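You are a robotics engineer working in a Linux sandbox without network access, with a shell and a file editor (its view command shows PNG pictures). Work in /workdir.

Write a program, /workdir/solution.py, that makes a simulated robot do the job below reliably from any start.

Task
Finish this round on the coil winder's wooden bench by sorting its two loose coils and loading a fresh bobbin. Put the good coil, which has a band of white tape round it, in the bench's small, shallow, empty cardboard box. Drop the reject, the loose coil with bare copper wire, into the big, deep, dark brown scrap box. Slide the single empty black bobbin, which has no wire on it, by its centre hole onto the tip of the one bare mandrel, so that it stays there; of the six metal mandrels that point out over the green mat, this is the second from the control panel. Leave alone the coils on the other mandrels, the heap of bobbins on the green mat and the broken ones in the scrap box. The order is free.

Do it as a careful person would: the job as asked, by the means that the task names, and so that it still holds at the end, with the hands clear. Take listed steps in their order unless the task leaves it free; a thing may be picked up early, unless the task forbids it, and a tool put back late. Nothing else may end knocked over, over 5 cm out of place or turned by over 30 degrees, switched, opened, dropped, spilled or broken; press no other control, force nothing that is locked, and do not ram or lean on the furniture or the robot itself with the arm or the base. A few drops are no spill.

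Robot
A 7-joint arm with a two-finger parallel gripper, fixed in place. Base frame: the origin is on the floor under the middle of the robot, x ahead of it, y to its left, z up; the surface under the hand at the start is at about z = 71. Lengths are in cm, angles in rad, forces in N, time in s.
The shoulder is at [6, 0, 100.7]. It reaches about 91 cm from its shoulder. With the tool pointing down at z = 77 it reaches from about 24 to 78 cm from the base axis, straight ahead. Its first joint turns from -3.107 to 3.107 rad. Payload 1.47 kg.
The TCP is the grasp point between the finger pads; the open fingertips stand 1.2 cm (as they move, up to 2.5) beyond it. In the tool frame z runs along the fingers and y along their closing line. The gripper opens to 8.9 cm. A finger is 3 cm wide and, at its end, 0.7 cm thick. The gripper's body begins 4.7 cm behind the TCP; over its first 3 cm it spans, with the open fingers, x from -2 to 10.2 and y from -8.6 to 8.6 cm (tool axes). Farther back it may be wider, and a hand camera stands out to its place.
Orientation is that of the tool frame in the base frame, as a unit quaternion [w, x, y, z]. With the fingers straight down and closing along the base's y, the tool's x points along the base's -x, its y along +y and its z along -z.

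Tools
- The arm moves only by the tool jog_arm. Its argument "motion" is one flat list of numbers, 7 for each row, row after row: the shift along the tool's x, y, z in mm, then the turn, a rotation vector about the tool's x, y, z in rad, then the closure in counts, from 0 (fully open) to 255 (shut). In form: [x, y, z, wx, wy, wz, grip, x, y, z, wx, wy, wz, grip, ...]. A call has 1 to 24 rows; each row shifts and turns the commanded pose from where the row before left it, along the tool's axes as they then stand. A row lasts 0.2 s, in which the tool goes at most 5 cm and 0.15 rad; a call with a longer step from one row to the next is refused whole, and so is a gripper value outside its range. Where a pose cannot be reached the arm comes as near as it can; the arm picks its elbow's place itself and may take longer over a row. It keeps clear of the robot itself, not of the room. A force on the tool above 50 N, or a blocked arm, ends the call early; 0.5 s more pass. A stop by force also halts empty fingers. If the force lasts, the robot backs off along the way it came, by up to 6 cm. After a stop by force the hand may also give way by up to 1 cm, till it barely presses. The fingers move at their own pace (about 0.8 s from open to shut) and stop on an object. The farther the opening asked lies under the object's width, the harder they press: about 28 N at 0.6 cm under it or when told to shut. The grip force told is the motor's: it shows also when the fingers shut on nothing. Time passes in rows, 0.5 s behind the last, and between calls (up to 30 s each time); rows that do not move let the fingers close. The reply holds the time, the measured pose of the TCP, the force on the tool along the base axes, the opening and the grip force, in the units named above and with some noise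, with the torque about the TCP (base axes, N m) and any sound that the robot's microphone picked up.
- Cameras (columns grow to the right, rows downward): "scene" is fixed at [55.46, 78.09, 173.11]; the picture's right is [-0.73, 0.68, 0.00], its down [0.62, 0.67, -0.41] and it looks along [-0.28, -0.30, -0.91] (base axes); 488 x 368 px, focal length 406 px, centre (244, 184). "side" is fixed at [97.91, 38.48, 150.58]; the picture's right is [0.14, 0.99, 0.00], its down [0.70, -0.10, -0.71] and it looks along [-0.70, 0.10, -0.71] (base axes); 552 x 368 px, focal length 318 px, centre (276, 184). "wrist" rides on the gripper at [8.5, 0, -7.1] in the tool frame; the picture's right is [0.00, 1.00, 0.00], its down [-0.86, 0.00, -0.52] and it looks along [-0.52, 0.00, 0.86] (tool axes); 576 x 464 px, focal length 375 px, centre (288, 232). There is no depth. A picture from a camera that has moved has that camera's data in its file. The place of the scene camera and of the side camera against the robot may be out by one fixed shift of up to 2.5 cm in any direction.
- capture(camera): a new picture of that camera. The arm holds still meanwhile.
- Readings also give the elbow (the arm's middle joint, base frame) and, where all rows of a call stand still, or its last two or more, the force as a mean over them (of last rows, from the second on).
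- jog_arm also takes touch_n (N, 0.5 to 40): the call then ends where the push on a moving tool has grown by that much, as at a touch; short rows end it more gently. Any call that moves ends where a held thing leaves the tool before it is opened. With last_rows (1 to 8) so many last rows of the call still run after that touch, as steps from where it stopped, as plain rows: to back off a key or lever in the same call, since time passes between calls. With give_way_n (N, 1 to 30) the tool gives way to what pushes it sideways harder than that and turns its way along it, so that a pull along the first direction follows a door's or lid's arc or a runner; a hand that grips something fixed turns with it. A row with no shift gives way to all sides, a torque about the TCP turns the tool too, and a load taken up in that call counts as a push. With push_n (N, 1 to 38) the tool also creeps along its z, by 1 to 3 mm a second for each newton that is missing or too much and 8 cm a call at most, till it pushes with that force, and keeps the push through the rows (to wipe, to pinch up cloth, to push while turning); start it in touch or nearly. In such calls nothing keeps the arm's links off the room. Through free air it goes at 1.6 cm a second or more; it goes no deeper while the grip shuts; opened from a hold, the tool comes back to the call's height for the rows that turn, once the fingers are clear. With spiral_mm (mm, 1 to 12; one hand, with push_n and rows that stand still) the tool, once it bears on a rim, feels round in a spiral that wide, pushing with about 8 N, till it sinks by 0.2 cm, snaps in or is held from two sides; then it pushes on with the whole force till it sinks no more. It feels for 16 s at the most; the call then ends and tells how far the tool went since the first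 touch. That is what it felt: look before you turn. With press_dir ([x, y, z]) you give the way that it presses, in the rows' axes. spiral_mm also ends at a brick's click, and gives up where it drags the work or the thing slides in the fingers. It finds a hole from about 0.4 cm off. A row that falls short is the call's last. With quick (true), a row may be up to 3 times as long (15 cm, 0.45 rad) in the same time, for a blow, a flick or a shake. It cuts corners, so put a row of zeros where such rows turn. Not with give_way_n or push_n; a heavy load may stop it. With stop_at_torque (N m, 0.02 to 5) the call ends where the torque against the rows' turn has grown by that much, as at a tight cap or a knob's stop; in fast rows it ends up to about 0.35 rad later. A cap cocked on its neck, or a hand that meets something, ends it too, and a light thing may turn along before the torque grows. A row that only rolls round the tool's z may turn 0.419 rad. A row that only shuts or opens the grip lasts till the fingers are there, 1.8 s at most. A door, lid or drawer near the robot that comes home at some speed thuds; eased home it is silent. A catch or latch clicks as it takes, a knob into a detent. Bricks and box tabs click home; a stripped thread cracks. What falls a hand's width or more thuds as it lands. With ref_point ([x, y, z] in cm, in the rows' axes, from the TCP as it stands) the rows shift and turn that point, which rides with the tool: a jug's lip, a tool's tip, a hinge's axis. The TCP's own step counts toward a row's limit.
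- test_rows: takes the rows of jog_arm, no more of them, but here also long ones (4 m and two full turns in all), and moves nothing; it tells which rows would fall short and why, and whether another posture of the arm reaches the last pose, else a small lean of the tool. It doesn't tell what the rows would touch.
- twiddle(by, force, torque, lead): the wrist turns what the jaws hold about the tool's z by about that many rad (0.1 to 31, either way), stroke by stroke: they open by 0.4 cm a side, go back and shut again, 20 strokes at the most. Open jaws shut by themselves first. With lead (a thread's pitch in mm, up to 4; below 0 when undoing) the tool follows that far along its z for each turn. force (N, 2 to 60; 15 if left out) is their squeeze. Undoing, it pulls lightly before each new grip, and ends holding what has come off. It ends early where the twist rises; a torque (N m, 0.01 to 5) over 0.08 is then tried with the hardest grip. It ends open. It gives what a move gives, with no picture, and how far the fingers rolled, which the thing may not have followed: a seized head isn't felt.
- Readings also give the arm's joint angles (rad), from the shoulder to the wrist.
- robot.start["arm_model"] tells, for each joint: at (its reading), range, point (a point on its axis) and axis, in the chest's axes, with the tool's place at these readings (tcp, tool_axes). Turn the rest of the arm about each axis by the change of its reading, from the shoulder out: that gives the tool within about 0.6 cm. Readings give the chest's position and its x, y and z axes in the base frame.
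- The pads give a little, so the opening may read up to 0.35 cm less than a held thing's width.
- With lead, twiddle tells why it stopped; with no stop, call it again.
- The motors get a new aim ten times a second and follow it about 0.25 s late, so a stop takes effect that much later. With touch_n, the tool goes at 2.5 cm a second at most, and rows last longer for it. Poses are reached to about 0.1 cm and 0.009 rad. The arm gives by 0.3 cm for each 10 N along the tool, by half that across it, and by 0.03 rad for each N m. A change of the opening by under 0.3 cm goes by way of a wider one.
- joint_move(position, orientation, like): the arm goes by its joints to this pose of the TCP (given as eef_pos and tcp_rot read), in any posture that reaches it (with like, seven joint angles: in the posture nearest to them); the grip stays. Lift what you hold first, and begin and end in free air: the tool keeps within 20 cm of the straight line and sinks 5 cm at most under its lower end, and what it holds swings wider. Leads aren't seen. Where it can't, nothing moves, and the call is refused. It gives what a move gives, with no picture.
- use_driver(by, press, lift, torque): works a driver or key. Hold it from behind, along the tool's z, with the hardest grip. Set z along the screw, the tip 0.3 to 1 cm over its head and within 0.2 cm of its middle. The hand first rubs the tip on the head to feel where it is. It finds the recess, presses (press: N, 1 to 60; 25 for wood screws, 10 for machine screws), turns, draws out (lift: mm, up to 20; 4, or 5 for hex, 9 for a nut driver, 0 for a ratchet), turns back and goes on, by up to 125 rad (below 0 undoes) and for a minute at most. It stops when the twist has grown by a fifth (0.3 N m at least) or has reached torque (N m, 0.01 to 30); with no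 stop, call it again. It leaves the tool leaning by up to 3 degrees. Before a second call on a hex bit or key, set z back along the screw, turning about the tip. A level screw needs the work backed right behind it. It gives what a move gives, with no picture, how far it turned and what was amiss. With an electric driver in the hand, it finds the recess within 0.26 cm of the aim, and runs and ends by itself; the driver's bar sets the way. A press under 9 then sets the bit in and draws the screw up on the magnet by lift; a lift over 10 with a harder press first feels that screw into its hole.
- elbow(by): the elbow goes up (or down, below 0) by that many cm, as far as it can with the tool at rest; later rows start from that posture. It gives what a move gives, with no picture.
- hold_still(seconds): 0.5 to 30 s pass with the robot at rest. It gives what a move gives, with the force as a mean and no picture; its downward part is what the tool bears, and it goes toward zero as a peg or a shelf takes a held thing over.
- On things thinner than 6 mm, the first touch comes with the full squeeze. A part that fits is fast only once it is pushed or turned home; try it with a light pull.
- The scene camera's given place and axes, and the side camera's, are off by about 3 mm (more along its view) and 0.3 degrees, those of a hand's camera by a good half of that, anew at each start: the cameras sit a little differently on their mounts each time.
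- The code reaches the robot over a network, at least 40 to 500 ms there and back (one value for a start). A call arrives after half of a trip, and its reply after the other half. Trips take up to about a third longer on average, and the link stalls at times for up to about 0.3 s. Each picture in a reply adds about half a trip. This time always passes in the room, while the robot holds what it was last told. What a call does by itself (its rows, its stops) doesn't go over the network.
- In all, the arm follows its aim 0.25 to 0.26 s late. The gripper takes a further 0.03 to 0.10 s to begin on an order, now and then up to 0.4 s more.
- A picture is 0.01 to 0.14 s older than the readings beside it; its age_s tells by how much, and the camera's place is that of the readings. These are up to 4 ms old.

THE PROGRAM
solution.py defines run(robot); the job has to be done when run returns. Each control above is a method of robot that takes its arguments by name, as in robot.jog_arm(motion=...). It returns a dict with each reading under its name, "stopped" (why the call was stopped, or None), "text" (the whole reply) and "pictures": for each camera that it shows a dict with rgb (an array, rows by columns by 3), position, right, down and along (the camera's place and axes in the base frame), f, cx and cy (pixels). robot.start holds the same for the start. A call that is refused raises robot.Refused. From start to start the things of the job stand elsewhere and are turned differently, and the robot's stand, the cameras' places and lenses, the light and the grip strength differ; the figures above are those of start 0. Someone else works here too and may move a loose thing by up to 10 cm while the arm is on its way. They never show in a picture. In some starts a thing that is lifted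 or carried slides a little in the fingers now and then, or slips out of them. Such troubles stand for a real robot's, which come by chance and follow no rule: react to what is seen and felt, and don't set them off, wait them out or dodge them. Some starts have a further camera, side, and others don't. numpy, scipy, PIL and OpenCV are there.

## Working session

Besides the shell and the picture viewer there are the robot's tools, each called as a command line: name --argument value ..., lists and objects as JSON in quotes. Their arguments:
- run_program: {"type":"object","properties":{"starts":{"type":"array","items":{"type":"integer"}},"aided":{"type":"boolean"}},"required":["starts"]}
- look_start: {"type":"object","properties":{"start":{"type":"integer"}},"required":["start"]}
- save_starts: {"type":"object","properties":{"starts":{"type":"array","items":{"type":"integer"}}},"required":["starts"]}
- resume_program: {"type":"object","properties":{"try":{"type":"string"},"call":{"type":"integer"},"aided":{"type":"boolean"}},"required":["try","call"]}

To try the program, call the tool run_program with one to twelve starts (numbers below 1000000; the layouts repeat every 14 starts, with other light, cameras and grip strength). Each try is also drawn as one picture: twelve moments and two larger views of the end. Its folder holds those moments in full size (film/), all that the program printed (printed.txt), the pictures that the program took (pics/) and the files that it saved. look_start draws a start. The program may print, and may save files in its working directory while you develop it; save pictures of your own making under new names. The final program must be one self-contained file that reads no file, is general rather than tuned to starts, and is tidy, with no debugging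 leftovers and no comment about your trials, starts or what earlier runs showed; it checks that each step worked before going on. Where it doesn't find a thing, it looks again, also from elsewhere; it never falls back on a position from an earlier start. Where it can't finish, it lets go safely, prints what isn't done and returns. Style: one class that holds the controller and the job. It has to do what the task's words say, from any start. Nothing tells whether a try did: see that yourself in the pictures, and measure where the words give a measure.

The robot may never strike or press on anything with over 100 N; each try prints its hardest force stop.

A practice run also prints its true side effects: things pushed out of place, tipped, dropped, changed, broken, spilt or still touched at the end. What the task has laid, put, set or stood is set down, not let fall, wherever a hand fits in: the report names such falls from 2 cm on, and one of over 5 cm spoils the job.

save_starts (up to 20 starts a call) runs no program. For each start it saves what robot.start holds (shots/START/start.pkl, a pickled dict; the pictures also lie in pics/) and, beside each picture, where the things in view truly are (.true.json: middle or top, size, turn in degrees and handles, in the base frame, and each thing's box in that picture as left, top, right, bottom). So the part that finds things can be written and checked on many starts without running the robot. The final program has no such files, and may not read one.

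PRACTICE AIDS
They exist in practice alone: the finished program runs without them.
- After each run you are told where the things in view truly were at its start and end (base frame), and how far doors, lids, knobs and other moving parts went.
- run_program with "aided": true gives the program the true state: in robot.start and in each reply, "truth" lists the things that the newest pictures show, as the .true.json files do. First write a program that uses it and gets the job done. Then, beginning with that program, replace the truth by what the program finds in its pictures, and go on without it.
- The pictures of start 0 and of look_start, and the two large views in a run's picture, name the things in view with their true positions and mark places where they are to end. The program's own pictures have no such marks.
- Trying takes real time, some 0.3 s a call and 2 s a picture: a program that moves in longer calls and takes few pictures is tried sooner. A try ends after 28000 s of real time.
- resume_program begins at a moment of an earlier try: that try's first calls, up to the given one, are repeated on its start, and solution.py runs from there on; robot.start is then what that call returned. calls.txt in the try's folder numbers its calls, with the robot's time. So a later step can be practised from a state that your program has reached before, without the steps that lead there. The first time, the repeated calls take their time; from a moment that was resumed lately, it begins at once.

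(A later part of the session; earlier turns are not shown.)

```bash
cd /workdir; cat src/70_job.py; cat dev/log.py
```

```text
    # ------------------------------------------------------------ picking and placing

    def grasps(self, part):
        """Plans (pose above, grasp pose) for a part, the best first."""
        solids, options = self.solids(without=part), []
        square = part.kind == BOBBIN or part.lying
        skews = [0] if square else [0, -0.3, 0.3, 0.785]
        leans = [(0, 0)] + list(product((0.2, 0.4, 0.7), np.arange(0, 8, 4 if part.kind == BOBBIN else 1) * np.pi / 4))
        quarters = (0, 2) if part.lying and part.kind == BOBBIN else range(4)
        for quarter, skew, (lean, toward) in product(quarters, skews, leans):
            yaw = part.yaw + quarter * QUARTER + skew
            axes = hand_axes(yaw, lean * heading(yaw + toward))
            height = part.floor + 0.1 - (FINGER_ENDS @ axes[2]).min()
            grasp = backed((part.centre, axes), (part.centre[2] - height) / axes[2, 2])
            if lean > 0.3:
                grasp = grasp[0] + 1.6 * lean ** 2 * heading(yaw + toward), axes
            way = [backed(grasp, distance) for distance in (6, 4, 2, 0)]
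            if not (self.in_reach(way[0]) and self.in_reach(grasp)):
                continue
            room = clearance(way, PICK_GAP, solids).min()
            cost = 3 * lean + abs(skew) + lean * abs(np.sin(toward)) + self.effort(grasp) - min(room, 2)
            cost += sum(angle_between(axes, missed) < 0.5 for missed in self.missed_grasps)
            if room > 0.3:
                options.append((cost + 0.1 * (quarter % 2 == 0), [way[0], grasp]))
        return [plan for _, plan in sorted(options, key=lambda option: option[0])]

    def pick(self, part):
        """Come over the part, see that it is still there, grip it and lift it."""
        self.open_hand(PICK_GAP)
        for _ in range(3):
            above, grasp = self.travel(self.grasps(part), f"to the {part.kind}")
            seen = self.part_at(self.picture(), part.centre, part.floor)
            if seen is None:
                break
            shift, spin = seen.centre - part.centre, wrap(seen.yaw - part.yaw, np.pi if part.lying else QUARTER)
            steady = seen.lying == part.lying and np.linalg.norm(shift) < 0.7 and abs(spin) < 0.25
            part.centre, part.axis, part.yaw, part.lying = seen.centre, seen.axis, seen.yaw, seen.lying
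            if steady:
                self.way_out = [above]
                return self.grip_at((grasp[0] + shift, turn(spin * UP) @ grasp[1]), part)
        raise RuntimeError(f"the {part.kind} is not where it was")

    def grip_at(self, grasp, part):
        self.move(backed(grasp, 4.5))
        blocked = self.move(backed(grasp, 0.5), step=0.5, touch_n=4)
        if not blocked:
            self.settle(grasp, 0.1)
            self.set_gap(0)
        if blocked or not 1.6 < self.gap < 3.1:
            self.missed_grasps.append(grasp[1])
            self.set_gap(PICK_GAP)
            raise RuntimeError(f"the fingers missed the {part.kind}")
        hole = part.axis @ grasp[1]
        self.grip = (part.centre - grasp[0]) @ grasp[1] * [1, 0, 1], wrap(np.arctan2(hole[0], hole[2]), np.pi)
        self.holding = True
        self.lifted.add(part.kind)
        self.parts = [other for other in self.parts if other is not part]
        self.back_out()

    def lower_and_release(self, low, slack):
        """Go down to the pose, which has to come within the slack before anything is touched; let go."""
        touched = self.move((low[0] - 0.3 * UP, low[1]), step=0.5, touch_n=3)
        if touched and self.pose[0][2] > low[0][2] + slack:
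            raise RuntimeError("the hand met something on its way down")
        self.move((self.aim[0] + 0.4 * UP, low[1]))
        self.set_gap(RELEASE_GAP)
        self.back_out()

    def set_down(self):
        """Stand the held part on an open place of the bench, tilting the hand as the grip needs."""
        centre, pitch = self.grip
        tilt = np.clip(wrap(-pitch - 0.6, np.pi) + 0.6, -0.45, 1.2)
        ends = np.vstack([FINGER_ENDS, centre + cuboid((-1.2, 1.2), [0], (-0.95, 0.95)) @ pitched(pitch).T])
        solids, options = self.solids(), []
        for spot, yaw in product(self.bench_grid((-4, 25), (-32, -11), BENCH_Z, 4).reshape(-1, 3), np.arange(16) * np.pi / 8):
            axes = hand_axes(yaw, tilt * heading(yaw))
            low = spot - axes @ centre * [1, 1, 0] + (0.1 - (ends @ axes[2]).min()) * UP, axes
            plan = [(low[0] + 8 * UP, hand_axes(yaw, min(tilt, 0.7) * heading(yaw))), (low[0] + 4 * UP, axes), low]
            if all(map(self.in_reach, plan)) and clearance(plan, PICK_GAP, solids).min() > MARGIN:
                cost = self.effort(low) + abs(tilt) * abs(self.twist(low)) + 0.03 * np.linalg.norm(low[0] - self.pose[0])
                options.append((cost - 0.5 * min(distance_to(solids, spot), 11), plan))
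        *self.way_out, low = self.travel([plan for _, plan in sorted(options, key=lambda option: option[0])], "to the bench")
        self.move(self.way_out[-1])
        self.lower_and_release(low, 2.5)

    def releases(self, box):
        """Plans (pose above the box, pose in it), clear of its contents.  Only the scrap box may be let
        go into from higher up than just over its floor."""
        solids, options = self.solids() + [part_block(spot) for spot in box.contents], []
        outward, ahead = heading(bearing(box.centre - self.shoulder)), heading(self.yaw + QUARTER)
        swings = [0 * UP] + [lean * way for lean in (0.2, 0.4) for way in (outward, ahead)] + [0.6 * outward]
        places = level_grid(box.centre, box.yaw, *(np.linspace(-0.3, 0.3, 7) * size for size in box.inner)).reshape(-1, 3)
        for swing, yaw in product(swings, box.yaw + np.arange(16) * np.pi / 8):
            axes, lean = hand_axes(yaw, swing), np.linalg.norm(swing)
            lift = (box.floor + 0.1 + 2 * np.sin(lean) - box.centre[2]) * UP - FINGERTIP * axes[:, 2]
            for place in places:
                low = place + lift, axes
                if self.in_reach(low) and self.in_reach(raised(low, box.rim + 9)):
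                    cost = 3 * lean + 0.05 * np.linalg.norm(place - box.centre) + self.effort(low)
                    cost += sum(2 * max(0, 5.5 - np.linalg.norm((place - spot)[:2])) for spot in box.contents)
                    options.append((cost, low))
        if not options:
            return []
        costs, lows = zip(*options)
        rises, room, scores = np.arange(box.rim - box.floor + 9, -1, -2).clip(0), np.inf, []
        rises[-1] = 0
        for rise in rises:
            room = np.minimum(room, clearance([(position + rise * UP, axes) for position, axes in lows], RELEASE_GAP, solids))
            allowed = (room > 1) & (rise <= box.drop)
            scores.append(np.where(allowed, np.add(costs, 0.4 * rise - 2 * np.minimum(room, 2.2)), np.inf))
        heights, best = rises[np.argmin(scores, axis=0)], np.min(scores, axis=0)
        return [[raised(lows[i], box.rim + 9), (lows[i][0] + heights[i] * UP, lows[i][1])]
                for i in np.argsort(best) if np.isfinite(best[i])]

    def put_in(self, shape):
        """Lower the held coil into the box, let go and come out."""
        for _ in range(3):
            box = self.boxes[shape.name]
            high, low = self.travel(self.releases(box), f"into the {box.name}")
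            if self.box_stands(box):
                self.settle(high, 0.3)
                self.way_out = [high]
                return self.lower_and_release(low, 1.8)
            self.measure_box(shape)
        raise RuntimeError(f"the {shape.name} is not where it was")

    # ------------------------------------------------------------ loading the mandrel

    def face_mandrel(self):
        """Bring the level hand, camera on top, in front of the mandrel; returns the hand's axes there."""
        ahead = self.yaw + QUARTER
        tip, level = self.on_bench(*MANDREL_TIP), hand_axes(ahead, QUARTER * heading(ahead))
        if not (self.way_out and angle_between(self.way_out[-1][1], level) < 0.1):
            work = [backed((tip + side * level[:, 1], level), distance)
                    for side, distance in ((0, 12), (-4, 8.5), (4, 8.5), (0, 1.5))]
            tilting = [(work[0][0], hand_axes(ahead, tilt * heading(ahead))) for tilt in (0.8, 1.2)]
            self.way_out = [self.travel([work, tilting + work], "to the mandrel")[0], work[0]]
            self.move(work[0])
        return level

    def press(self, goal, newtons):
        """Push along the mandrel toward the goal in short steps, up to this force, easing off sideways."""
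        axis, push = heading(self.yaw + QUARTER), 0
        self.jog([self.aim] * 4)
        rest = self.force
        for _ in range(24):
            load = self.force - rest
            push = -load @ axis
            if (goal[0] - self.pose[0]) @ axis < 0.05 or push > newtons:
                break
            step = np.clip(0.025 * (newtons - push), 0.1, 0.25) * axis + 0.008 * (load + push * axis)
            ahead = self.aim[0] + step, goal[1]
            self.jog(line(self.aim, ahead, 0.1) + [ahead] * 3)
        self.jog([(self.aim[0] - 0.03 * max(push, 0) * axis, goal[1])])

    def held_bobbin_offset(self, level):
        """Where the mouth of the held bobbin's hole is from the tip: up, sideways and onto the mandrel."""
        centre, pitch = self.held_bobbin()
        mouth = self.pose[0] + self.pose[1] @ (centre + pitched(pitch)[:, 2] * PART_HEIGHT / 2)
        return (mouth - self.tip) @ level

    def slide_on(self):
        """Line the held bobbin up with the mandrel, press it on until it holds, and let go."""
        level = self.face_mandrel()
        self.tip, axis, misses = self.measure_mandrel(level), level[:, 2], 0
        self.held_bobbin()
        for _ in range(8):
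            centre, pitch = self.grip
            axes = level @ pitched(-pitch)
            home = self.tip + PART_HEIGHT / 2 * axis - axes @ centre
            self.move((home - 3.2 * axis, axes), step=1.0)
            self.settle((home - 2.4 * axis, axes))
            if np.abs(self.held_bobbin_offset(level)[:2]).max() > 0.12:
                continue
            self.press((home, axes), 12)
            up, aside, depth = self.held_bobbin_offset(level)
            if depth < 0.45 and np.hypot(up, aside) < 0.3 and misses:
                self.jog([self.aim] * 5, push_n=12, spiral_mm=4, press_dir=(axis @ axes).tolist())
                self.aim = self.pose
                up, aside, depth = self.held_bobbin_offset(level)
            if depth >= 0.45 and np.hypot(up, aside) < 0.4:
                self.set_gap(RELEASE_GAP)
                return self.move((self.pose[0] - 4 * axis, self.pose[1]), step=1.0)
            self.move((self.pose[0] - 1.5 * axis, self.pose[1]), step=1.0)
            misses += 1
        raise RuntimeError("the bobbin does not go onto the mandrel")

    def push_home(self):
        """Push a bobbin that hangs on the mandrel home with the shut fingertips; whether it then sits."""
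        level = self.face_mandrel()
        self.move(backed((self.tip, level), 7))
        self.set_gap(0)
        for newtons in (25, 30, 35, None):
            depth = self.depth_on_mandrel(level)
            if depth is None or depth > 1.55 or newtons is None:
                return depth is not None and depth > 1.2
            self.settle(backed((self.tip, level), FINGERTIP + PART_HEIGHT - min(depth, 0.8) + 0.6))
            self.press(backed((self.tip, level), FINGERTIP - 0.4), newtons)

    # ------------------------------------------------------------ the job

    def deliver(self, kind):
        """Take the part to its place."""
        shape = BOX_FOR.get(kind)
        if not self.holding:
            part = self.locate(kind)
            if shape:
                self.counts.setdefault(kind, len(self.measure_box(shape).contents))
            self.pick(part)
        elif shape:
            self.measure_box(shape)
        else:
            return self.set_down()
        if shape:
            self.put_in(shape)
        elif abs(self.grip[1]) > 0.1:
            self.set_down()
        else:
            self.slide_on()

    def arrived(self, kind):
        """Whether the part, once lifted and let go of, is seen in its place."""
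        if self.holding or kind not in self.lifted:
            return False
        if kind == BOBBIN:
            return self.tip is not None and self.push_home()
        return len(self.measure_box(BOX_FOR[kind]).contents) > self.counts[kind]

    def finish(self, kind):
        """Deliver the part until it is seen in its place; after any trouble, look at the bench anew."""
        self.missed_grasps = []
        for _ in range(8):
            try:
                if self.arrived(kind):
                    return self.done.add(kind)
                self.deliver(kind)
            except (RuntimeError, self.robot.Refused) as trouble:
                print(f"{kind}: {trouble}")
                if not self.holding:
                    self.parts = []
            except LookupError as trouble:
                return print(trouble)

    def empty_hand(self):
        """Set down what is still held; False if that cannot be done."""
        for _ in range(3):
            if self.holding:
                with suppress(RuntimeError, self.robot.Refused):
                    self.set_down()
        return not self.holding

    def run(self):
        try:
            self.find_bench()
            for kind in KINDS:
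                self.finish(kind)
                if not self.empty_hand():
                    break
            self.open_hand()
            self.look_down(self.on_bench(10, -20, BENCH_Z), 0.2)
        except (RuntimeError, self.robot.Refused) as trouble:
            print(trouble)
        for kind in KINDS:
            print(f"{kind}: {'done' if kind in self.done else 'NOT DONE'}")


def run(robot):
    CoilRound(robot).run()


import pickle, sys, builtins, time
def log(*a): builtins.print(*a, file=open("log.txt", "a"))
def print(*a): log("!!", *a); builtins.print(*a) if "NOT" in str(a) or "CRASH" in str(a) or ": done" not in str(a) else None
np.set_printoptions(precision=2, suppress=True, linewidth=200)
def _traced(f, show):
    def g(*a, **k):
        r = f(*a, **k); log("   ." + f.__name__, show(r, *a)); return r
    return g
find_mat = _traced(find_mat, lambda r, *a: "q%.2f" % r[2])
find_box = _traced(find_box, lambda r, *a: "%s %s %.2f q%.2f" % (r.name, r.centre[:2], r.yaw, r.quality))
fit_part = _traced(fit_part, lambda r, *a: r and "%s %.0f ly%d q%.2f %s" % (r.centre, np.degrees(r.yaw), r.lying, r.quality, r.looks and np.array([r.looks[k] for k in KINDS])))
fit_mandrel = _traced(fit_mandrel, lambda r, p, near, level: "%s k%.2f" % ((r[0] - near) @ level, r[1]))
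fit_bobbin = _traced(fit_bobbin, lambda r, p, near, axes: "%s pitch %.2f k%.2f" % ((r[0] - near) @ axes, r[1], r[2]))
class Log(CoilRound):
    def __init__(s, robot):
        s.T = {}; s.n = 0; s.clock = 0; s.calls = 0
        super().__init__(robot)
    def note(s, o):
        s.clock = o["clock"]; s.calls += 1
        if o["stopped"]: log("   [stop %.1f]" % s.clock, o["stopped"][:60 if "as was asked" in o["stopped"] else 250], o["eef_pos"], o["finger_gap"])
        super().note(o)
    def picture(s, camera="wrist"):
        o = s.robot.capture(camera=camera); shown = o["pictures"][camera]
        f = sys._getframe(1); tags = []
        while f and f.f_code.co_name != "run": tags.append(f.f_code.co_name); f = f.f_back
        d = dict(shown); d["rgb"] = cv2.imencode(".png", shown["rgb"][..., ::-1])[1]
        d.update(pose=s.pose if camera == "wrist" else None, gap=s.gap, truth=o.get("truth"), tags=tags, clock=s.clock, kind=getattr(s, "kind", None), corner=s.corner, yaw=s.yaw, holding=s.holding, camera=camera, wood=s.wood, tip=s.tip, grip=s.grip, boxes={k: vars(b) for k, b in s.boxes.items()})
        pickle.dump(d, open("p%03d.pkl" % s.n, "wb")); log("  p%03d" % s.n, *[t for t in tags if t not in ("look", "finish")][:3]); s.n += 1
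        return prepared(shown, d["pose"], s.gap)
    def hop(s, pose, joints):
        ok = super().hop(pose, joints)
        if not ok: log("   hop failed", joints, s.joints)
        return ok
    def deliver(s, kind):
        s.kind = kind; log("==", kind, "t=%.0f calls=%d pics=%d" % (s.clock, s.calls, s.n)); super().deliver(kind)
    def travel(s, plans, purpose):
        if not plans: log("   no plans", purpose)
        plan = super().travel(plans, purpose)
        w = np.arccos(-plan[-1][1][2, 2] * 0.999999)
        log("  ", purpose, [i for i, q in enumerate(plans) if q is plan][0], (plan[-1][0] - s.corner + 80 * UP) @ turn(s.yaw * UP), "tw %.1f lean %.2f" % (s.twist(plan[-1]), w), "room %.1f" % clearance(plan[-1:], s.gap, [q for q in s.solids() if distance_to([q], plan[-1][0] + 2 * plan[-1][1][:, 2]) > 0.3])[0], np.array(s.joints))
        return plan
    def press(s, aim, n):
        super().press(aim, n); log("   press", (s.pose[0] - aim[0]) @ aim[1], s.force @ aim[1])
    def measure_box(s, shape):
        r = super().measure_box(shape); log("   contents", *[c[:2] for c in r.contents]); return r
    def box_stands(s, box):
        r = super().box_stands(box); r or log("!! box moved?"); return r
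    def held_bobbin_offset(s, level):
        r = super().held_bobbin_offset(level); log("   offset", r, s.grip[0], "%.2f" % s.grip[1]); return r
    def depth_on_mandrel(s, level):
        r = super().depth_on_mandrel(level); log("   depth", r); return r
Runner = Log
def run(robot):
    s = Runner(robot)
    try: s.run()
    except Exception:
        import traceback; log(traceback.format_exc()); print("CRASH", traceback.format_exc().splitlines()[-1])
    log("t=%.0f calls=%d pics=%d" % (s.clock, s.calls, s.n))
```

```bash
cd /workdir; ls runs | tail -5; cat runs/018_start400/log.txt; cat dev/ds.py
```

```text
016_start235
016_start249
016_start264
018_start400
018_start401
  p000 find_bench
   .find_mat q0.85
== good coil t=1 calls=2 pics=1
   hop failed [-1.39 -1.04  0.57  2.26  0.59  1.58  1.44] [-1.78 -1.08  0.76  2.08  0.7   1.91  2.05]
   to look 1 [-14.    -8.63 106.95] tw 0.1 lean 0.40 room 13.6 [-0.15 -0.35  0.    2.24  0.07  0.86 -0.19]
  p001 look_down overview locate
   to look 0 [ 10.   -30.64 105.24] tw 0.9 lean 0.70 room 17.8 [-1.2  -0.56 -0.03  2.48  0.74  1.08 -1.54]
  p002 look_down overview locate
   to look 0 [ 38.   -34.64 105.24] tw 1.2 lean 0.70 room 41.4 [-1.46  0.37 -0.03  1.46  0.74  1.32 -1.68]
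  p003 look_down overview locate
   .find_box scrap box [50.74 -6.61] 1.81 q0.77
   .find_box packing box [ 28.52 -73.58] 0.25 q0.68
   to look 1 [  2.63 -30.18  79.91] tw -0.8 lean 0.00 room 2.6 [-0.74 -0.13 -0.02  2.75 -0.01  0.52  0.81]
  p004 look_aslant inspect locate
   .fit_part [ 29.93 -14.77  71.95] 10 ly0 q0.86 [0.04 0.9  0.06]
   to look 0 [ 25.17 -19.75  79.91] tw -0.9 lean 0.00 room 12.0 [-0.9   0.54 -0.03  1.81  0.02  0.79  0.9 ]
  p005 look_aslant inspect locate
   .fit_part [ 41.94 -37.29  71.95] 56 ly0 q0.81 [0.99 0.01 0.  ]
   to look 0 [ 18.01 -36.99  79.91] tw -0.9 lean 0.00 room 14.0 [-1.1   0.13 -0.05  2.43  0.01  0.58  0.93]
  p006 look_aslant inspect locate
   .fit_part [ 26.66 -31.06  71.95] 133 ly0 q0.91 [0.24 0.   0.76]
   to look 0 [ 47.53 -41.99 104.67] tw 0.9 lean 0.75 room 25.0 [-1.59  0.45  0.02  1.42  0.78  1.   -1.41]
  p007 look_down measure_box measure_box
   .find_box packing box [ 28.55 -73.28] 0.24 q0.75
   contents
   to the good coil 0 [ 17.07 -17.93  73.62] tw 0.2 lean 0.00 room 8.5 [-0.8   0.4  -0.    2.05 -0.    0.69 -0.21]
  p008 pick deliver deliver
   .fit_part [ 42.08 -37.56  71.95] 56 ly0 q0.92 [1. 0. 0.]
   into the packing box 0 [ 54.47 -30.95  74.6 ] tw 0.3 lean 0.40 room 1.8 [-1.27  0.95 -0.01  1.03  0.02  0.75 -0.35]
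  p009 box_stands box_stands put_in
   to look 0 [ 47.23 -41.96 104.67] tw 0.9 lean 0.75 room 25.1 [-1.57  0.44 -0.01  1.44  0.79  1.01 -1.42]
  p010 look_down measure_box measure_box
   .find_box packing box [ 28.41 -73.17] 0.27 q0.73
   contents [ 29.01 -75.97]
== reject coil t=69 calls=36 pics=11
   to look 0 [-13.63 -13.24 106.71] tw 0.2 lean 0.50 room 19.4 [-0.19 -0.6  -0.01  2.48  0.12  0.77 -0.26]
  p011 look_down measure_box measure_box
   .find_box scrap box [50.7  -6.67] 1.81 q0.81
   contents [ 46.3  -11.07] [53.7  -6.67] [ 56.5  -11.27]
   to the reject coil 0 [ -5.41 -30.    73.62] tw -0.8 lean 0.00 room 1.7 [-0.56 -0.28  0.01  2.91  0.01  0.51  0.84]
  p012 pick deliver deliver
   .fit_part [ 29.96 -14.84  71.95] 10 ly0 q0.92 [0.12 0.8  0.09]
   into the scrap box 0 [-16.36 -12.05  76.62] tw -0.8 lean 0.00 room 1.1 [-0.11 -0.13  0.01  2.26  0.01  1.01  0.84]
  p013 box_stands box_stands put_in
   [stop 107.0] stopped in row 12: the force on the tool changed by as much  [47.88, -3.95, 76.83] 2.53
   to look 0 [-13.57 -13.27 106.71] tw 0.2 lean 0.50 room 19.4 [-0.19 -0.6  -0.01  2.48  0.13  0.77 -0.27]
  p014 look_down measure_box measure_box
   .find_box scrap box [50.78 -6.61] 1.81 q0.81
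   contents [ 46.18 -11.01] [53.78 -6.61] [47.78 -4.21] [ 56.58 -11.21]
== empty bobbin t=114 calls=56 pics=15
   to the empty bobbin 0 [ 10.89 -33.23  73.62] tw 0.2 lean 0.00 room 10.5 [-0.8   0.02 -0.18  2.6   0.01  0.52 -0.17]
  p015 pick deliver deliver
   .fit_part [ 26.71 -31.35  71.95] 131 ly0 q0.95 [0.21 0.   0.79]
   to the mandrel 0 [12.6  7.6 93.7] tw 0.5 lean 1.57 room 2.4 [-0.11  0.49 -0.78  2.27  2.37  1.45 -2.55]
  p016 measure_mandrel slide_on deliver
  p017 measure_mandrel slide_on deliver
  p018 measure_mandrel slide_on deliver
   .fit_mandrel [ 0.08 -0.09 -0.07] k3.11
  p019 held_bobbin slide_on deliver
   .fit_bobbin [ 0.1   0.15 -0.1 ] pitch -0.01 k3.38
  p020 held_bobbin held_bobbin_offset held_bobbin_offset
   .fit_bobbin [ 0.03 -0.   -0.04] pitch -0.00 k3.33
   offset [-0.02 -0.03 -0.56] [0.14 0.14 1.53] -0.01
   press [-0.01 -0.04 -1.24] [-1.36  0.61 -3.61]
  p021 held_bobbin held_bobbin_offset held_bobbin_offset
   .fit_bobbin [-0.03 -0.01  0.01] pitch -0.00 k3.29
   offset [-0.03 -0.04  0.63] [0.1  0.13 1.54] -0.01
  p022 depth_on_mandrel depth_on_mandrel push_home
   .fit_bobbin [ 0.04 -0.01 -0.77] pitch -0.00 k2.43
   depth 0.6509695069898338
   press [ 0.04 -0.   -0.31] [-0.6   0.83 -9.4 ]
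  p023 depth_on_mandrel depth_on_mandrel push_home
   .fit_bobbin [ 0.16 -0.01  0.18] pitch -0.00 k2.48
   depth 1.8110481385451045
   to look 0 [ 10.   -30.64 103.24] tw 0.9 lean 0.70 room 17.6 [-1.18 -0.55 -0.05  2.52  0.75  1.04 -1.58]
  p024 look_down
!! good coil: done
!! reject coil: done
!! empty bobbin: done
t=224 calls=121 pics=25
import sys,glob,pickle,json,time,os
sys.path.insert(0,'dev')
import cv2,numpy as np
from types import SimpleNamespace
from u import grid,save,gam
np.set_printoptions(precision=2, suppress=True, linewidth=200)
def code(*files):
    src=''.join(open(f).read() for f in (files or sorted(glob.glob('src/*.py'))))
    open('/tmp/cur.py','w').write(src)
    import importlib.util
    spec=importlib.util.spec_from_file_location('cur','/tmp/cur.py'); m=importlib.util.module_from_spec(spec); spec.loader.exec_module(m); return m
def pic(f):
    d=pickle.load(open(f,'rb')); d['rgb']=cv2.imdecode(d['rgb'],1)[...,::-1].copy(); d['file']=f
    return SimpleNamespace(**d)
def runs(*pats): 
    return [r for p in (pats or ('01[0-9]_*',)) for r in sorted(glob.glob('runs/'+p)) if os.path.exists(r+'/p000.pkl')]
def pics(run,tag=None):
    out=[pic(f) for f in sorted(glob.glob(run+'/p*.pkl'))]
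    return [p for p in out if tag is None or tag in p.tags]
def shot(s,cam='scene'):
    d=pickle.load(open(f'shots/{s}/start.pkl','rb'))
    if cam not in d['pictures']: return None
    p=SimpleNamespace(**d['pictures'][cam]); p.pose=p.gap=None; p.T={}
    for f in glob.glob(f'shots/{s}/pics/*.true.json'):
        for t in json.load(open(f))['things']:
            if t['name']=='empty bobbin' and t['centre'][2]>73: continue
            p.T[t['name']]=t
    return p
def hdg(a): return np.array([np.cos(a),np.sin(a),0])
def bench(T):
    m=T["second side A mandrel"]; yaw=np.radians(m["yaw"])
    c=np.array(m["top"])-hdg(yaw+np.pi/2)*9.73-hdg(yaw)*12.77; c[2]=80
    return c,yaw
def prep(m,q): 
    d=dict(vars(q)); pose,gap=d.pop('pose'),d.get('gap'); return m.prepared(d,pose,gap)
```

run_program --starts '[402,403,404,405,406,407]'

```text
start 402: the program ran to its end; ended at 573 s after 328 calls; force stops 0; side effects: none; picture: runs/019_start402/film.png
truly, at the start (base frame, cm): taped coil middle [52.7, 43.6, 71.9], turned 130.0 degrees; empty packing box middle [41.8, 18.0, 74.5], turned 123.0 degrees; loosely wound reject coil middle [35.6, 39.7, 71.9], turned 54.0 degrees; brown scrap box middle [34.8, 68.9, 78.0], turned 39.0 degrees; empty bobbin middle [30.7, 31.3, 71.9], turned -91.0 degrees; second side A mandrel top [58.2, 54.6, 94.1], turned -45.0 degrees; wound coil middle [65.3, 47.5, 93.7], turned -45.0 degrees; wound coil middle [72.4, 40.5, 93.7], turned -45.0 degrees; tape strip middle [62.0, 38.0, 80.0], turned -41.0 degrees; tape strip middle [63.1, 37.0, 80.0], turned -41.0 degrees; tape strip middle [61.1, 39.1, 80.0], turned -41.0 degrees; tape strip middle [60.1, 40.2, 80.0], turned -41.0 degrees; tape strip middle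 [64.3, 36.1, 80.0], turned -41.0 degrees; tape strip middle [59.1, 41.2, 80.0], turned -41.0 degrees; tape strip middle [57.9, 42.2, 80.0], turned -42.0 degrees; tape strip middle [65.2, 35.1, 80.0], turned -42.0 degrees
truly, at the end (base frame, cm): taped coil middle [53.4, 44.8, 71.9], turned 145.0 degrees; empty packing box middle [41.8, 18.0, 74.5], turned 123.0 degrees; loosely wound reject coil middle [34.1, 65.3, 72.3], turned -61.0 degrees; brown scrap box middle [34.8, 68.9, 78.0], turned 39.0 degrees; empty bobbin middle [58.3, 54.7, 93.7], turned 42.0 degrees; second side A mandrel top [58.2, 54.6, 94.1], turned -45.0 degrees; wound coil middle [51.2, 61.7, 93.7], turned -45.0 degrees; wound coil middle [65.3, 47.5, 93.7], turned -45.0 degrees
truly, parts that move: tape strip length turns from 0 (shut) to 110 (open) degrees: -0.1 at the start, -0.1 to -0.1 on the way, -0.1 at the end; emergency stop knob slides from 0 (shut) to 7 (open) mm: 0 at the start, 0 to 0 on the way, 0 at the end; turret clamp lever turns from 0 (shut) to 55 (open) degrees: -0 at the start, -0 to -0 on the way, -0 at the end; yellow reset button slides from 0 (shut) to 4 (open) mm: -0 at the start, -0 to -0 on the way, -0 at the end; red stop button slides from 0 (shut) to 4 (open) mm: -0 at the start, -0 to -0 on the way, -0 at the end; green start button slides from 0 (shut) to 4 (open) mm: -0 at the start, -0 to -0 on the way, -0 at the end; tape strip length turns from 0 (shut) to 110 (open) degrees: -0.1 at the start, -0.1 to -0.1 on the way, -0.1 at the end; tape strip length turns from 0 (shut) to 110 (open) degrees: 0.1 at the start, 0.1 to 0.1 on the way, 0.1 at the end
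good coil: the fingers missed the good coil
good coil: no clear way to the good coil
good coil: no clear way to the good coil
good coil: no clear way to the good coil
good coil: no clear way to the good coil
good coil: no clear way to the good coil
good coil: no clear way to the good coil
good coil: no clear way to the good coil
good coil: NOT DONE

start 403: the program ran to its end; ended at 216 s after 145 calls; force stops 0; side effects: none; picture: runs/019_start403/film.png
truly, at the start (base frame, cm): taped coil middle [48.4, -42.1, 71.9], turned 82.0 degrees; empty packing box middle [29.0, -58.6, 74.5], turned -114.0 degrees; loosely wound reject coil middle [43.9, -24.0, 71.9], turned -87.0 degrees; brown scrap box middle [60.0, -9.8, 78.0], turned -2.0 degrees; empty bobbin middle [27.6, -36.2, 71.9], turned 106.0 degrees; second side A mandrel top [69.8, -37.6, 94.1], turned -90.0 degrees
truly, at the end (base frame, cm): taped coil middle [29.0, -58.6, 72.3], turned -2.0 degrees; empty packing box middle [29.0, -58.6, 74.5], turned -114.0 degrees; loosely wound reject coil middle [56.6, -11.2, 72.3], turned 111.0 degrees; brown scrap box middle [60.0, -9.8, 78.0], turned -2.0 degrees; empty bobbin middle [69.9, -37.6, 93.7], turned 90.0 degrees; second side A mandrel top [69.8, -37.6, 94.1], turned -90.0 degrees; tape strip middle [60.7, -38.8, 80.0], turned -87.0 degrees; tape strip middle [60.6, -41.8, 80.0], turned -87.0 degrees; wound coil middle [69.8, -27.6, 93.7], turned -90.0 degrees; tape strip middle [60.7, -52.0, 80.0], turned -86.0 degrees; tape strip middle [60.7, -53.5, 80.0], turned -86.0 degrees; wound coil middle [69.8, -47.6, 93.7], turned -90.0 degrees; tape strip middle [60.9, -56.3, 80.0], turned -87.0 degrees; tape strip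 length middle [62.2, -54.9, 80.0], turned to -0.1 degrees (shut 0.0, open 110.0); tape strip length middle [63.2, -53.3, 80.0], turned to 0.1 degrees (shut 0.0, open 110.0)
truly, parts that move: tape strip length turns from 0 (shut) to 110 (open) degrees: -0.1 at the start, -0.1 to -0 on the way, -0.1 at the end; tape strip length turns from 0 (shut) to 110 (open) degrees: -0.1 at the start, -0.1 to -0.1 on the way, -0.1 at the end; tape strip length turns from 0 (shut) to 110 (open) degrees: -0.1 at the start, -0.1 to -0.1 on the way, -0.1 at the end; tape strip length turns from 0 (shut) to 110 (open) degrees: 0.1 at the start, 0.1 to 0.1 on the way, 0.1 at the end; tape strip length turns from 0 (shut) to 110 (open) degrees: -0.1 at the start, -0.1 to -0.1 on the way, -0.1 at the end; tape strip length turns from 0 (shut) to 110 (open) degrees: -0.1 at the start, -0.1 to -0.1 on the way, -0.1 at the end; tape strip length turns from 0 (shut) to 110 (open) degrees: -0.1 at the start, -0.1 to -0.1 on the way, -0.1 at the end; tape strip length turns from 0 (shut) to 110 (open) degrees: -0.1 at the start, -0.1 to -0.1 on the way, -0.1 at the end

start 404: the program ran to its end; ended at 206 s after 139 calls; force stops 0; side effects: none; picture: runs/019_start404/film.png
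truly, at the start (base frame, cm): taped coil middle [42.7, 45.2, 71.9], turned -46.0 degrees; empty packing box middle [68.1, 33.7, 74.5], turned 180.0 degrees; loosely wound reject coil middle [16.6, 39.9, 71.9], turned -47.0 degrees; brown scrap box middle [7.1, 58.2, 78.0], turned 67.0 degrees; empty bobbin middle [37.2, 33.9, 71.9], turned -124.0 degrees; second side A mandrel top [37.6, 74.8, 94.1], turned 0.0 degrees; broken bobbin middle [13.4, 59.0, 72.3], turned 63.0 degrees
truly, at the end (base frame, cm): taped coil middle [69.4, 34.8, 72.3], turned -69.0 degrees; empty packing box middle [68.1, 33.7, 74.5], turned 180.0 degrees; loosely wound reject coil middle [8.0, 54.4, 72.3], turned 45.0 degrees; brown scrap box middle [7.1, 58.2, 78.0], turned 67.0 degrees; empty bobbin middle [37.6, 74.9, 93.7], turned 92.0 degrees; second side A mandrel top [37.6, 74.8, 94.1], turned 0.0 degrees; tape strip middle [38.8, 65.7, 80.0], turned 3.0 degrees; tape strip middle [41.8, 65.6, 80.0], turned 3.0 degrees; wound coil middle [27.6, 74.8, 93.7], turned 0.0 degrees; tape strip middle [52.0, 65.7, 80.0], turned 4.0 degrees; wound coil middle [47.6, 74.8, 93.7], turned 0.0 degrees; broken bobbin middle [13.4, 59.0, 72.3], turned 63.0 degrees
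truly, parts that move: emergency stop knob slides from 0 (shut) to 7 (open) mm: 0 at the start, 0 to 0 on the way, 0 at the end; turret clamp lever turns from 0 (shut) to 55 (open) degrees: -0 at the start, -0 to -0 on the way, -0 at the end; yellow reset button slides from 0 (shut) to 4 (open) mm: -0 at the start, -0 to -0 on the way, -0 at the end; red stop button slides from 0 (shut) to 4 (open) mm: -0 at the start, -0 to -0 on the way, -0 at the end; green start button slides from 0 (shut) to 4 (open) mm: -0 at the start, -0 to -0 on the way, -0 at the end; tape strip length turns from 0 (shut) to 110 (open) degrees: -0.1 at the start, -0.1 to -0.1 on the way, -0.1 at the end; tape strip length turns from 0 (shut) to 110 (open) degrees: -0.1 at the start, -0.1 to -0.1 on the way, -0.1 at the end; tape strip length turns from 0 (shut) to 110 (open) degrees: -0.1 at the start, -0.1 to -0.1 on the way, -0.1 at the end

start 405: the program ran to its end; ended at 208 s after 135 calls; force stops 0; side effects: none; picture: runs/019_start405/film.png
truly, at the start (base frame, cm): taped coil middle [34.8, 41.3, 71.9], turned 136.0 degrees; empty packing box middle [50.6, 34.0, 74.5], turned 7.0 degrees; loosely wound reject coil middle [12.6, 35.6, 71.9], turned 23.0 degrees; brown scrap box middle [6.4, 55.6, 78.0], turned -105.0 degrees; empty bobbin middle [26.2, 32.3, 71.9], turned 40.0 degrees; second side A mandrel top [32.6, 74.8, 94.1], turned 0.0 degrees
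truly, at the end (base frame, cm): taped coil middle [50.7, 33.9, 72.3], turned 120.0 degrees; empty packing box middle [50.6, 34.0, 74.5], turned 7.0 degrees; loosely wound reject coil middle [4.0, 59.0, 72.3], turned -93.0 degrees; brown scrap box middle [6.4, 55.6, 78.0], turned -105.0 degrees; empty bobbin middle [32.6, 74.9, 93.7], turned -90.0 degrees; second side A mandrel top [32.6, 74.8, 94.1], turned 0.0 degrees; broken bobbin middle [9.0, 48.7, 72.3], turned -29.0 degrees; wound coil middle [22.6, 74.8, 93.7], turned 0.0 degrees; broken bobbin middle [8.8, 54.1, 72.3], turned -69.0 degrees; tape strip middle [47.0, 65.7, 80.0], turned 4.0 degrees; tape strip middle [48.5, 65.7, 80.0], turned 4.0 degrees; tape strip length middle [46.9, 66.9, 80.0], turned to -0.1 degrees (shut 0.0, open 110.0); wound coil middle [42.6, 74.8, 93.7], turned 0.0 degrees; tape strip length middle [45.4, 68.3, 80.0], turned to 0.1 degrees (shut 0.0, open 110.0); tape strip middle [49.9, 66.0, 80.0], turned 4.0 degrees; tape strip length middle [48.4, 67.0, 80.0], turned to -0.1 degrees (shut 0.0, open 110.0)
truly, parts that move: tape strip length turns from 0 (shut) to 110 (open) degrees: -0.1 at the start, -0.1 to -0.1 on the way, -0.1 at the end; tape strip length turns from 0 (shut) to 110 (open) degrees: -0.1 at the start, -0.1 to -0.1 on the way, -0.1 at the end; tape strip length turns from 0 (shut) to 110 (open) degrees: -0.1 at the start, -0.1 to -0.1 on the way, -0.1 at the end; tape strip length turns from 0 (shut) to 110 (open) degrees: -0.1 at the start, -0.1 to -0.1 on the way, -0.1 at the end; tape strip length turns from 0 (shut) to 110 (open) degrees: -0.1 at the start, -0.1 to -0.1 on the way, -0.1 at the end; tape strip length turns from 0 (shut) to 110 (open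) degrees: -0.1 at the start, -0.1 to -0.1 on the way, -0.1 at the end; tape strip length turns from 0 (shut) to 110 (open) degrees: -0.1 at the start, -0.1 to -0.1 on the way, -0.1 at the end; tape strip length turns from 0 (shut) to 110 (open) degrees: 0.1 at the start, 0.1 to 0.1 on the way, 0.1 at the end

start 406: the program ran to its end; ended at 199 s after 131 calls; force stops 0; side effects: none; picture: runs/019_start406/film.png
truly, at the start (base frame, cm): taped coil middle [37.8, 61.4, 71.9], turned -130.0 degrees; empty packing box middle [62.8, 42.0, 74.5], turned 169.0 degrees; loosely wound reject coil middle [20.6, 49.4, 71.9], turned 113.0 degrees; brown scrap box middle [10.2, 72.2, 78.0], turned -97.0 degrees; empty bobbin middle [32.7, 40.2, 71.9], turned 53.0 degrees; second side A mandrel top [37.6, 79.8, 94.1], turned 0.0 degrees
truly, at the end (base frame, cm): taped coil middle [62.3, 40.4, 72.3], turned 169.0 degrees; empty packing box middle [62.8, 42.0, 74.5], turned 169.0 degrees; loosely wound reject coil middle [5.7, 76.4, 72.3], turned -48.0 degrees; brown scrap box middle [10.2, 72.2, 78.0], turned -97.0 degrees; empty bobbin middle [37.6, 79.9, 93.7], turned -90.0 degrees; second side A mandrel top [37.6, 79.8, 94.1], turned 0.0 degrees; tape strip middle [34.4, 70.8, 80.0], turned 4.0 degrees; tape strip middle [38.8, 70.7, 80.0], turned 3.0 degrees; tape strip middle [40.2, 70.8, 80.0], turned 3.0 degrees; tape strip middle [28.7, 70.7, 80.0], turned 4.0 degrees; tape strip middle [41.8, 70.6, 80.0], turned 3.0 degrees; tape strip middle [46.1, 70.7, 80.0], turned 3.0 degrees; wound coil middle [27.6, 79.8, 93.7], turned 0.0 degrees; tape strip middle [52.0, 70.7, 80.0], turned 4.0 degrees; tape strip middle [53.5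, 70.7, 80.0], turned 4.0 degrees; wound coil middle [47.6, 79.8, 93.7], turned 0.0 degrees
truly, parts that move: tape strip length turns from 0 (shut) to 110 (open) degrees: -0.1 at the start, -0.1 to 0.1 on the way, 0.1 at the end; tape strip length turns from 0 (shut) to 110 (open) degrees: -0.1 at the start, -0.1 to -0.1 on the way, -0.1 at the end; tape strip length turns from 0 (shut) to 110 (open) degrees: -0.1 at the start, -0.1 to -0.1 on the way, -0.1 at the end; tape strip length turns from 0 (shut) to 110 (open) degrees: -0.1 at the start, -0.1 to -0.1 on the way, -0.1 at the end; emergency stop knob slides from 0 (shut) to 7 (open) mm: 0 at the start, 0 to 0 on the way, 0 at the end; yellow reset button slides from 0 (shut) to 4 (open) mm: -0 at the start, -0 to -0 on the way, -0 at the end; turret clamp lever turns from 0 (shut) to 55 (open) degrees: -0 at the start, -0 to -0 on the way, -0 at the end; red stop button slides from 0 (shut) to 4 (open) mm: -0 at the start, -0 to -0 on the way, -0 at the end

start 407: the program ran to its end; ended at 243 s after 139 calls; force stops 0; side effects: none; picture: runs/019_start407/film.png
truly, at the start (base frame, cm): taped coil middle [41.1, 49.0, 71.9], turned -30.0 degrees; empty packing box middle [60.3, 36.4, 74.5], turned -128.0 degrees; loosely wound reject coil middle [30.2, 43.3, 71.9], turned 140.0 degrees; brown scrap box middle [3.8, 57.6, 78.0], turned 70.0 degrees; empty bobbin middle [34.8, 27.7, 71.9], turned -7.0 degrees; second side A mandrel top [37.6, 74.8, 94.1], turned 0.0 degrees; emergency stop knob middle [-0.5, 76.0, 94.6], slid to 0.0 (shut 0.0, open 0.7); yellow reset button middle [3.7, 78.0, 93.5], slid to -0.0 (shut 0.0, open 0.4); broken bobbin middle [10.1,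 58.8, 72.3], turned 66.0 degrees; broken bobbin middle [1.5, 59.2, 72.3], turned 106.0 degrees; red stop button middle [7.9, 79.1, 93.3], slid to -0.0 (shut 0.0, open 0.4); turret clamp lever middle [18.0, 77.2, 91.4], turned to -0.0 degrees (shut 0.0, open 55.0); wound coil middle [27.6, 74.8, 93.7], turned 0.0 degrees; green start button middle [12.5, 80.4, 93.1], slid to -0.0 (shut 0.0, open 0.4); broken bobbin middle [1.7, 64.6, 72.3], turned 146.0 degrees; tape strip middle [28.7, 65.7, 80.0], turned 4.0 degrees
truly, at the end (base frame, cm): taped coil middle [60.0, 36.3, 72.3], turned -107.0 degrees; empty packing box middle [60.3, 36.4, 74.5], turned -128.0 degrees; loosely wound reject coil middle [4.8, 53.8, 72.3], turned -177.0 degrees; brown scrap box middle [3.8, 57.6, 78.0], turned 70.0 degrees; empty bobbin middle [37.6, 74.9, 93.7], turned 0.0 degrees; second side A mandrel top [37.6, 74.8, 94.1], turned 0.0 degrees; wound coil middle [27.6, 74.8, 93.7], turned 0.0 degrees; wound coil middle [47.6, 74.8, 93.7], turned 0.0 degrees
truly, parts that move: emergency stop knob slides from 0 (shut) to 7 (open) mm: 0 at the start, 0 to 0 on the way, 0 at the end; yellow reset button slides from 0 (shut) to 4 (open) mm: -0 at the start, -0 to -0 on the way, -0 at the end; red stop button slides from 0 (shut) to 4 (open) mm: -0 at the start, -0 to -0 on the way, -0 at the end; turret clamp lever turns from 0 (shut) to 55 (open) degrees: -0 at the start, -0 to -0 on the way, -0 at the end; green start button slides from 0 (shut) to 4 (open) mm: -0 at the start, -0 to -0 on the way, -0 at the end; tape strip length turns from 0 (shut) to 110 (open) degrees: -0.1 at the start, -0.1 to -0.1 on the way, -0.1 at the end; tape strip length turns from 0 (shut) to 110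 (open) degrees: -0.1 at the start, -0.1 to -0.1 on the way, -0.1 at the end; tape strip length turns from 0 (shut) to 110 (open) degrees: -0.1 at the start, -0.1 to -0.1 on the way, -0.1 at the end
```

```bash
cd /workdir; head -70 runs/019_start402/log.txt; grep -h '!!' runs/019_start40[3-7]/log.txt | grep -v ': done'; grep -c "hop failed" runs/019*/log.txt
```

```text
  p000 find_bench
   .find_mat q0.82
== good coil t=1 calls=2 pics=1
   to look 0 [ 38.   -34.64 105.24] tw 0.7 lean 0.70 room 19.6 [-0.12 -0.66 -0.03  2.58  0.71  0.89 -1.29]
  p001 look_down overview locate
   to look 0 [ 10.   -30.64 105.24] tw -0.1 lean 0.70 room 10.7 [ 0.92 -1.04  0.02  2.85 -0.13  0.64  0.22]
  p002 look_down overview locate
   to look 0 [-14.   -18.64 105.24] tw -0.5 lean 0.70 room 25.9 [ 1.38 -0.17  0.05  2.21 -0.69  0.63  1.11]
  p003 look_down overview locate
   .find_box scrap box [35.43 68.78] 0.65 q0.65
   .find_box packing box [42.01 17.92] 2.15 q0.71
   to look 0 [  9.6  -18.17  79.91] tw -0.1 lean 0.00 room 4.0 [ 0.87  0.29  0.02  2.21 -0.01  0.65  0.11]
  p004 look_aslant inspect locate
   .fit_part [30.74 31.18 71.95] 88 ly0 q0.86 [0. 0. 1.]
   to look 0 [20.41 -8.4  79.91] tw -2.5 lean 0.00 room 4.4 [ 0.69  0.56 -0.01  1.78  0.01  0.81  2.5 ]
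  p005 look_aslant inspect locate
   .fit_part [52.83 43.74 71.95] 131 ly0 q0.75 [0.92 0.08 0.  ]
   to look 0 [ 14.17 -18.37  79.91] tw -1.8 lean 0.00 room 3.6 [ 0.77  0.27  0.02  2.23 -0.01  0.64  1.83]
  p006 look_aslant inspect locate
   .fit_part [35.49 39.73 71.95] 54 ly0 q0.85 [0.   0.94 0.06]
   to look 0 [ 26.89 -31.6  106.71] tw 0.4 lean 0.50 room 18.5 [ 0.33 -0.76 -0.01  2.56  0.27  0.9  -0.59]
  p007 look_down measure_box measure_box
   .find_box packing box [41.89 18.04] 2.14 q0.76
   contents
   to the good coil 0 [17.24 -2.78 74.62] tw -0.0 lean 0.70 room 0.3 [ 0.6   0.55 -0.02  1.95  1.3   0.57 -1.25]
  p008 pick deliver deliver
   .fit_part [52.79 43.5  71.95] 130 ly0 q0.86 [1. 0. 0.]
!! good coil: the fingers missed the good coil
== good coil t=61 calls=30 pics=9
   to look 0 [ 46.77 -40.05 101.61] tw 1.4 lean 0.95 room 23.7 [-0.58 -0.08 -0.    2.19  0.9   1.48 -2.17]
  p009 look_down overview locate
   to look 0 [ 10.   -30.64 105.24] tw -0.1 lean 0.70 room 11.7 [ 0.92 -0.98  0.02  2.83 -0.15  0.59  0.25]
  p010 look_down overview locate
   to look 0 [-14.   -18.64 105.24] tw -0.5 lean 0.70 room 21.6 [ 1.36 -0.12  0.06  2.16 -0.69  0.64  1.11]
  p011 look_down overview locate
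   .find_box scrap box [35.47 68.94] 0.67 q0.66
   .find_box packing box [41.96 17.91] 2.14 q0.72
   to look 0 [  9.24 -18.17  79.91] tw -0.1 lean 0.00 room 4.2 [ 0.86  0.29  0.03  2.21 -0.01  0.64  0.12]
  p012 look_aslant inspect locate
   .fit_part [30.74 31.17 71.95] 86 ly0 q0.86 [0. 0. 1.]
   to look 0 [10.05 -9.42 79.91] tw -0.6 lean 0.00 room 3.7 [ 0.84  0.52  0.01  1.83 -0.01  0.78  0.61]
  p013 look_aslant inspect locate
   .fit_part [35.52 39.55 71.95] 54 ly0 q0.81 [0.   0.93 0.07]
   to look 0 [20.38 -7.62 79.91] tw -2.5 lean 0.00 room 3.7 [ 0.7   0.59 -0.03  1.73  0.02  0.83  2.5 ]
  p014 look_aslant inspect locate
   .fit_part [53.5  44.98 71.95] 146 ly0 q0.73 [0.88 0.12 0.  ]
   to look 0 [ 26.67 -31.73 106.71] tw 0.4 lean 0.50 room 18.4 [ 0.32 -0.76 -0.01  2.56  0.28  0.9  -0.6 ]
  p015 look_down measure_box measure_box
   .find_box packing box [41.9  18.07] 2.14 q0.75
   contents
   no plans to the good coil
!! good coil: no clear way to the good coil
== good coil t=106 calls=49 pics=16
   to look 0 [ 46.77 -40.05 101.61] tw 1.4 lean 0.95 room 23.8 [-0.58 -0.06  0.    2.17  0.89  1.48 -2.17]
  p016 look_down overview locate
   to look 0 [ 10.   -30.64 105.24] tw -0.1 lean 0.70 room 11.7 [ 0.92 -0.98  0.02  2.83 -0.14  0.6   0.23]
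  p017 look_down overview locate
   to look 0 [-14.   -18.64 105.24] tw -0.5 lean 0.70 room 21.8 [ 1.37 -0.14  0.05  2.17 -0.69  0.62  1.1 ]
  p018 look_down overview locate
   .find_box scrap box [35.39 68.86] 0.66 q0.66
   .find_box packing box [41.97 17.87] 2.15 q0.72
   to look 0 [  9.24 -18.17  79.91] tw -0.1 lean 0.00 room 4.2 [ 0.86  0.29  0.03  2.21 -0.02  0.64  0.11]
  p019 look_aslant inspect locate
   .fit_part [30.75 31.17 71.95] 88 ly0 q0.87 [0. 0. 1.]
   to look 0 [10.04 -9.41 79.91] tw -0.6 lean 0.00 room 3.8 [ 0.85  0.53  0.01  1.83 -0.01  0.79  0.6 ]
  p020 look_aslant inspect locate
   .fit_part [35.47 39.57 71.95] 54 ly0 q0.81 [0.  0.9 0.1]
   to look 0 [20.38 -7.82 79.91] tw -2.5 lean 0.00 room 3.9 [ 0.69  0.58 -0.02  1.75  0.02  0.82  2.5 ]
  p021 look_aslant inspect locate
   .fit_part [53.52 44.97 71.95] 145 ly0 q0.73 [0.87 0.13 0.  ]
runs/019_start402/log.txt:0
runs/019_start403/log.txt:0
runs/019_start404/log.txt:0
runs/019_start405/log.txt:0
runs/019_start406/log.txt:0
runs/019_start407/log.txt:0
```

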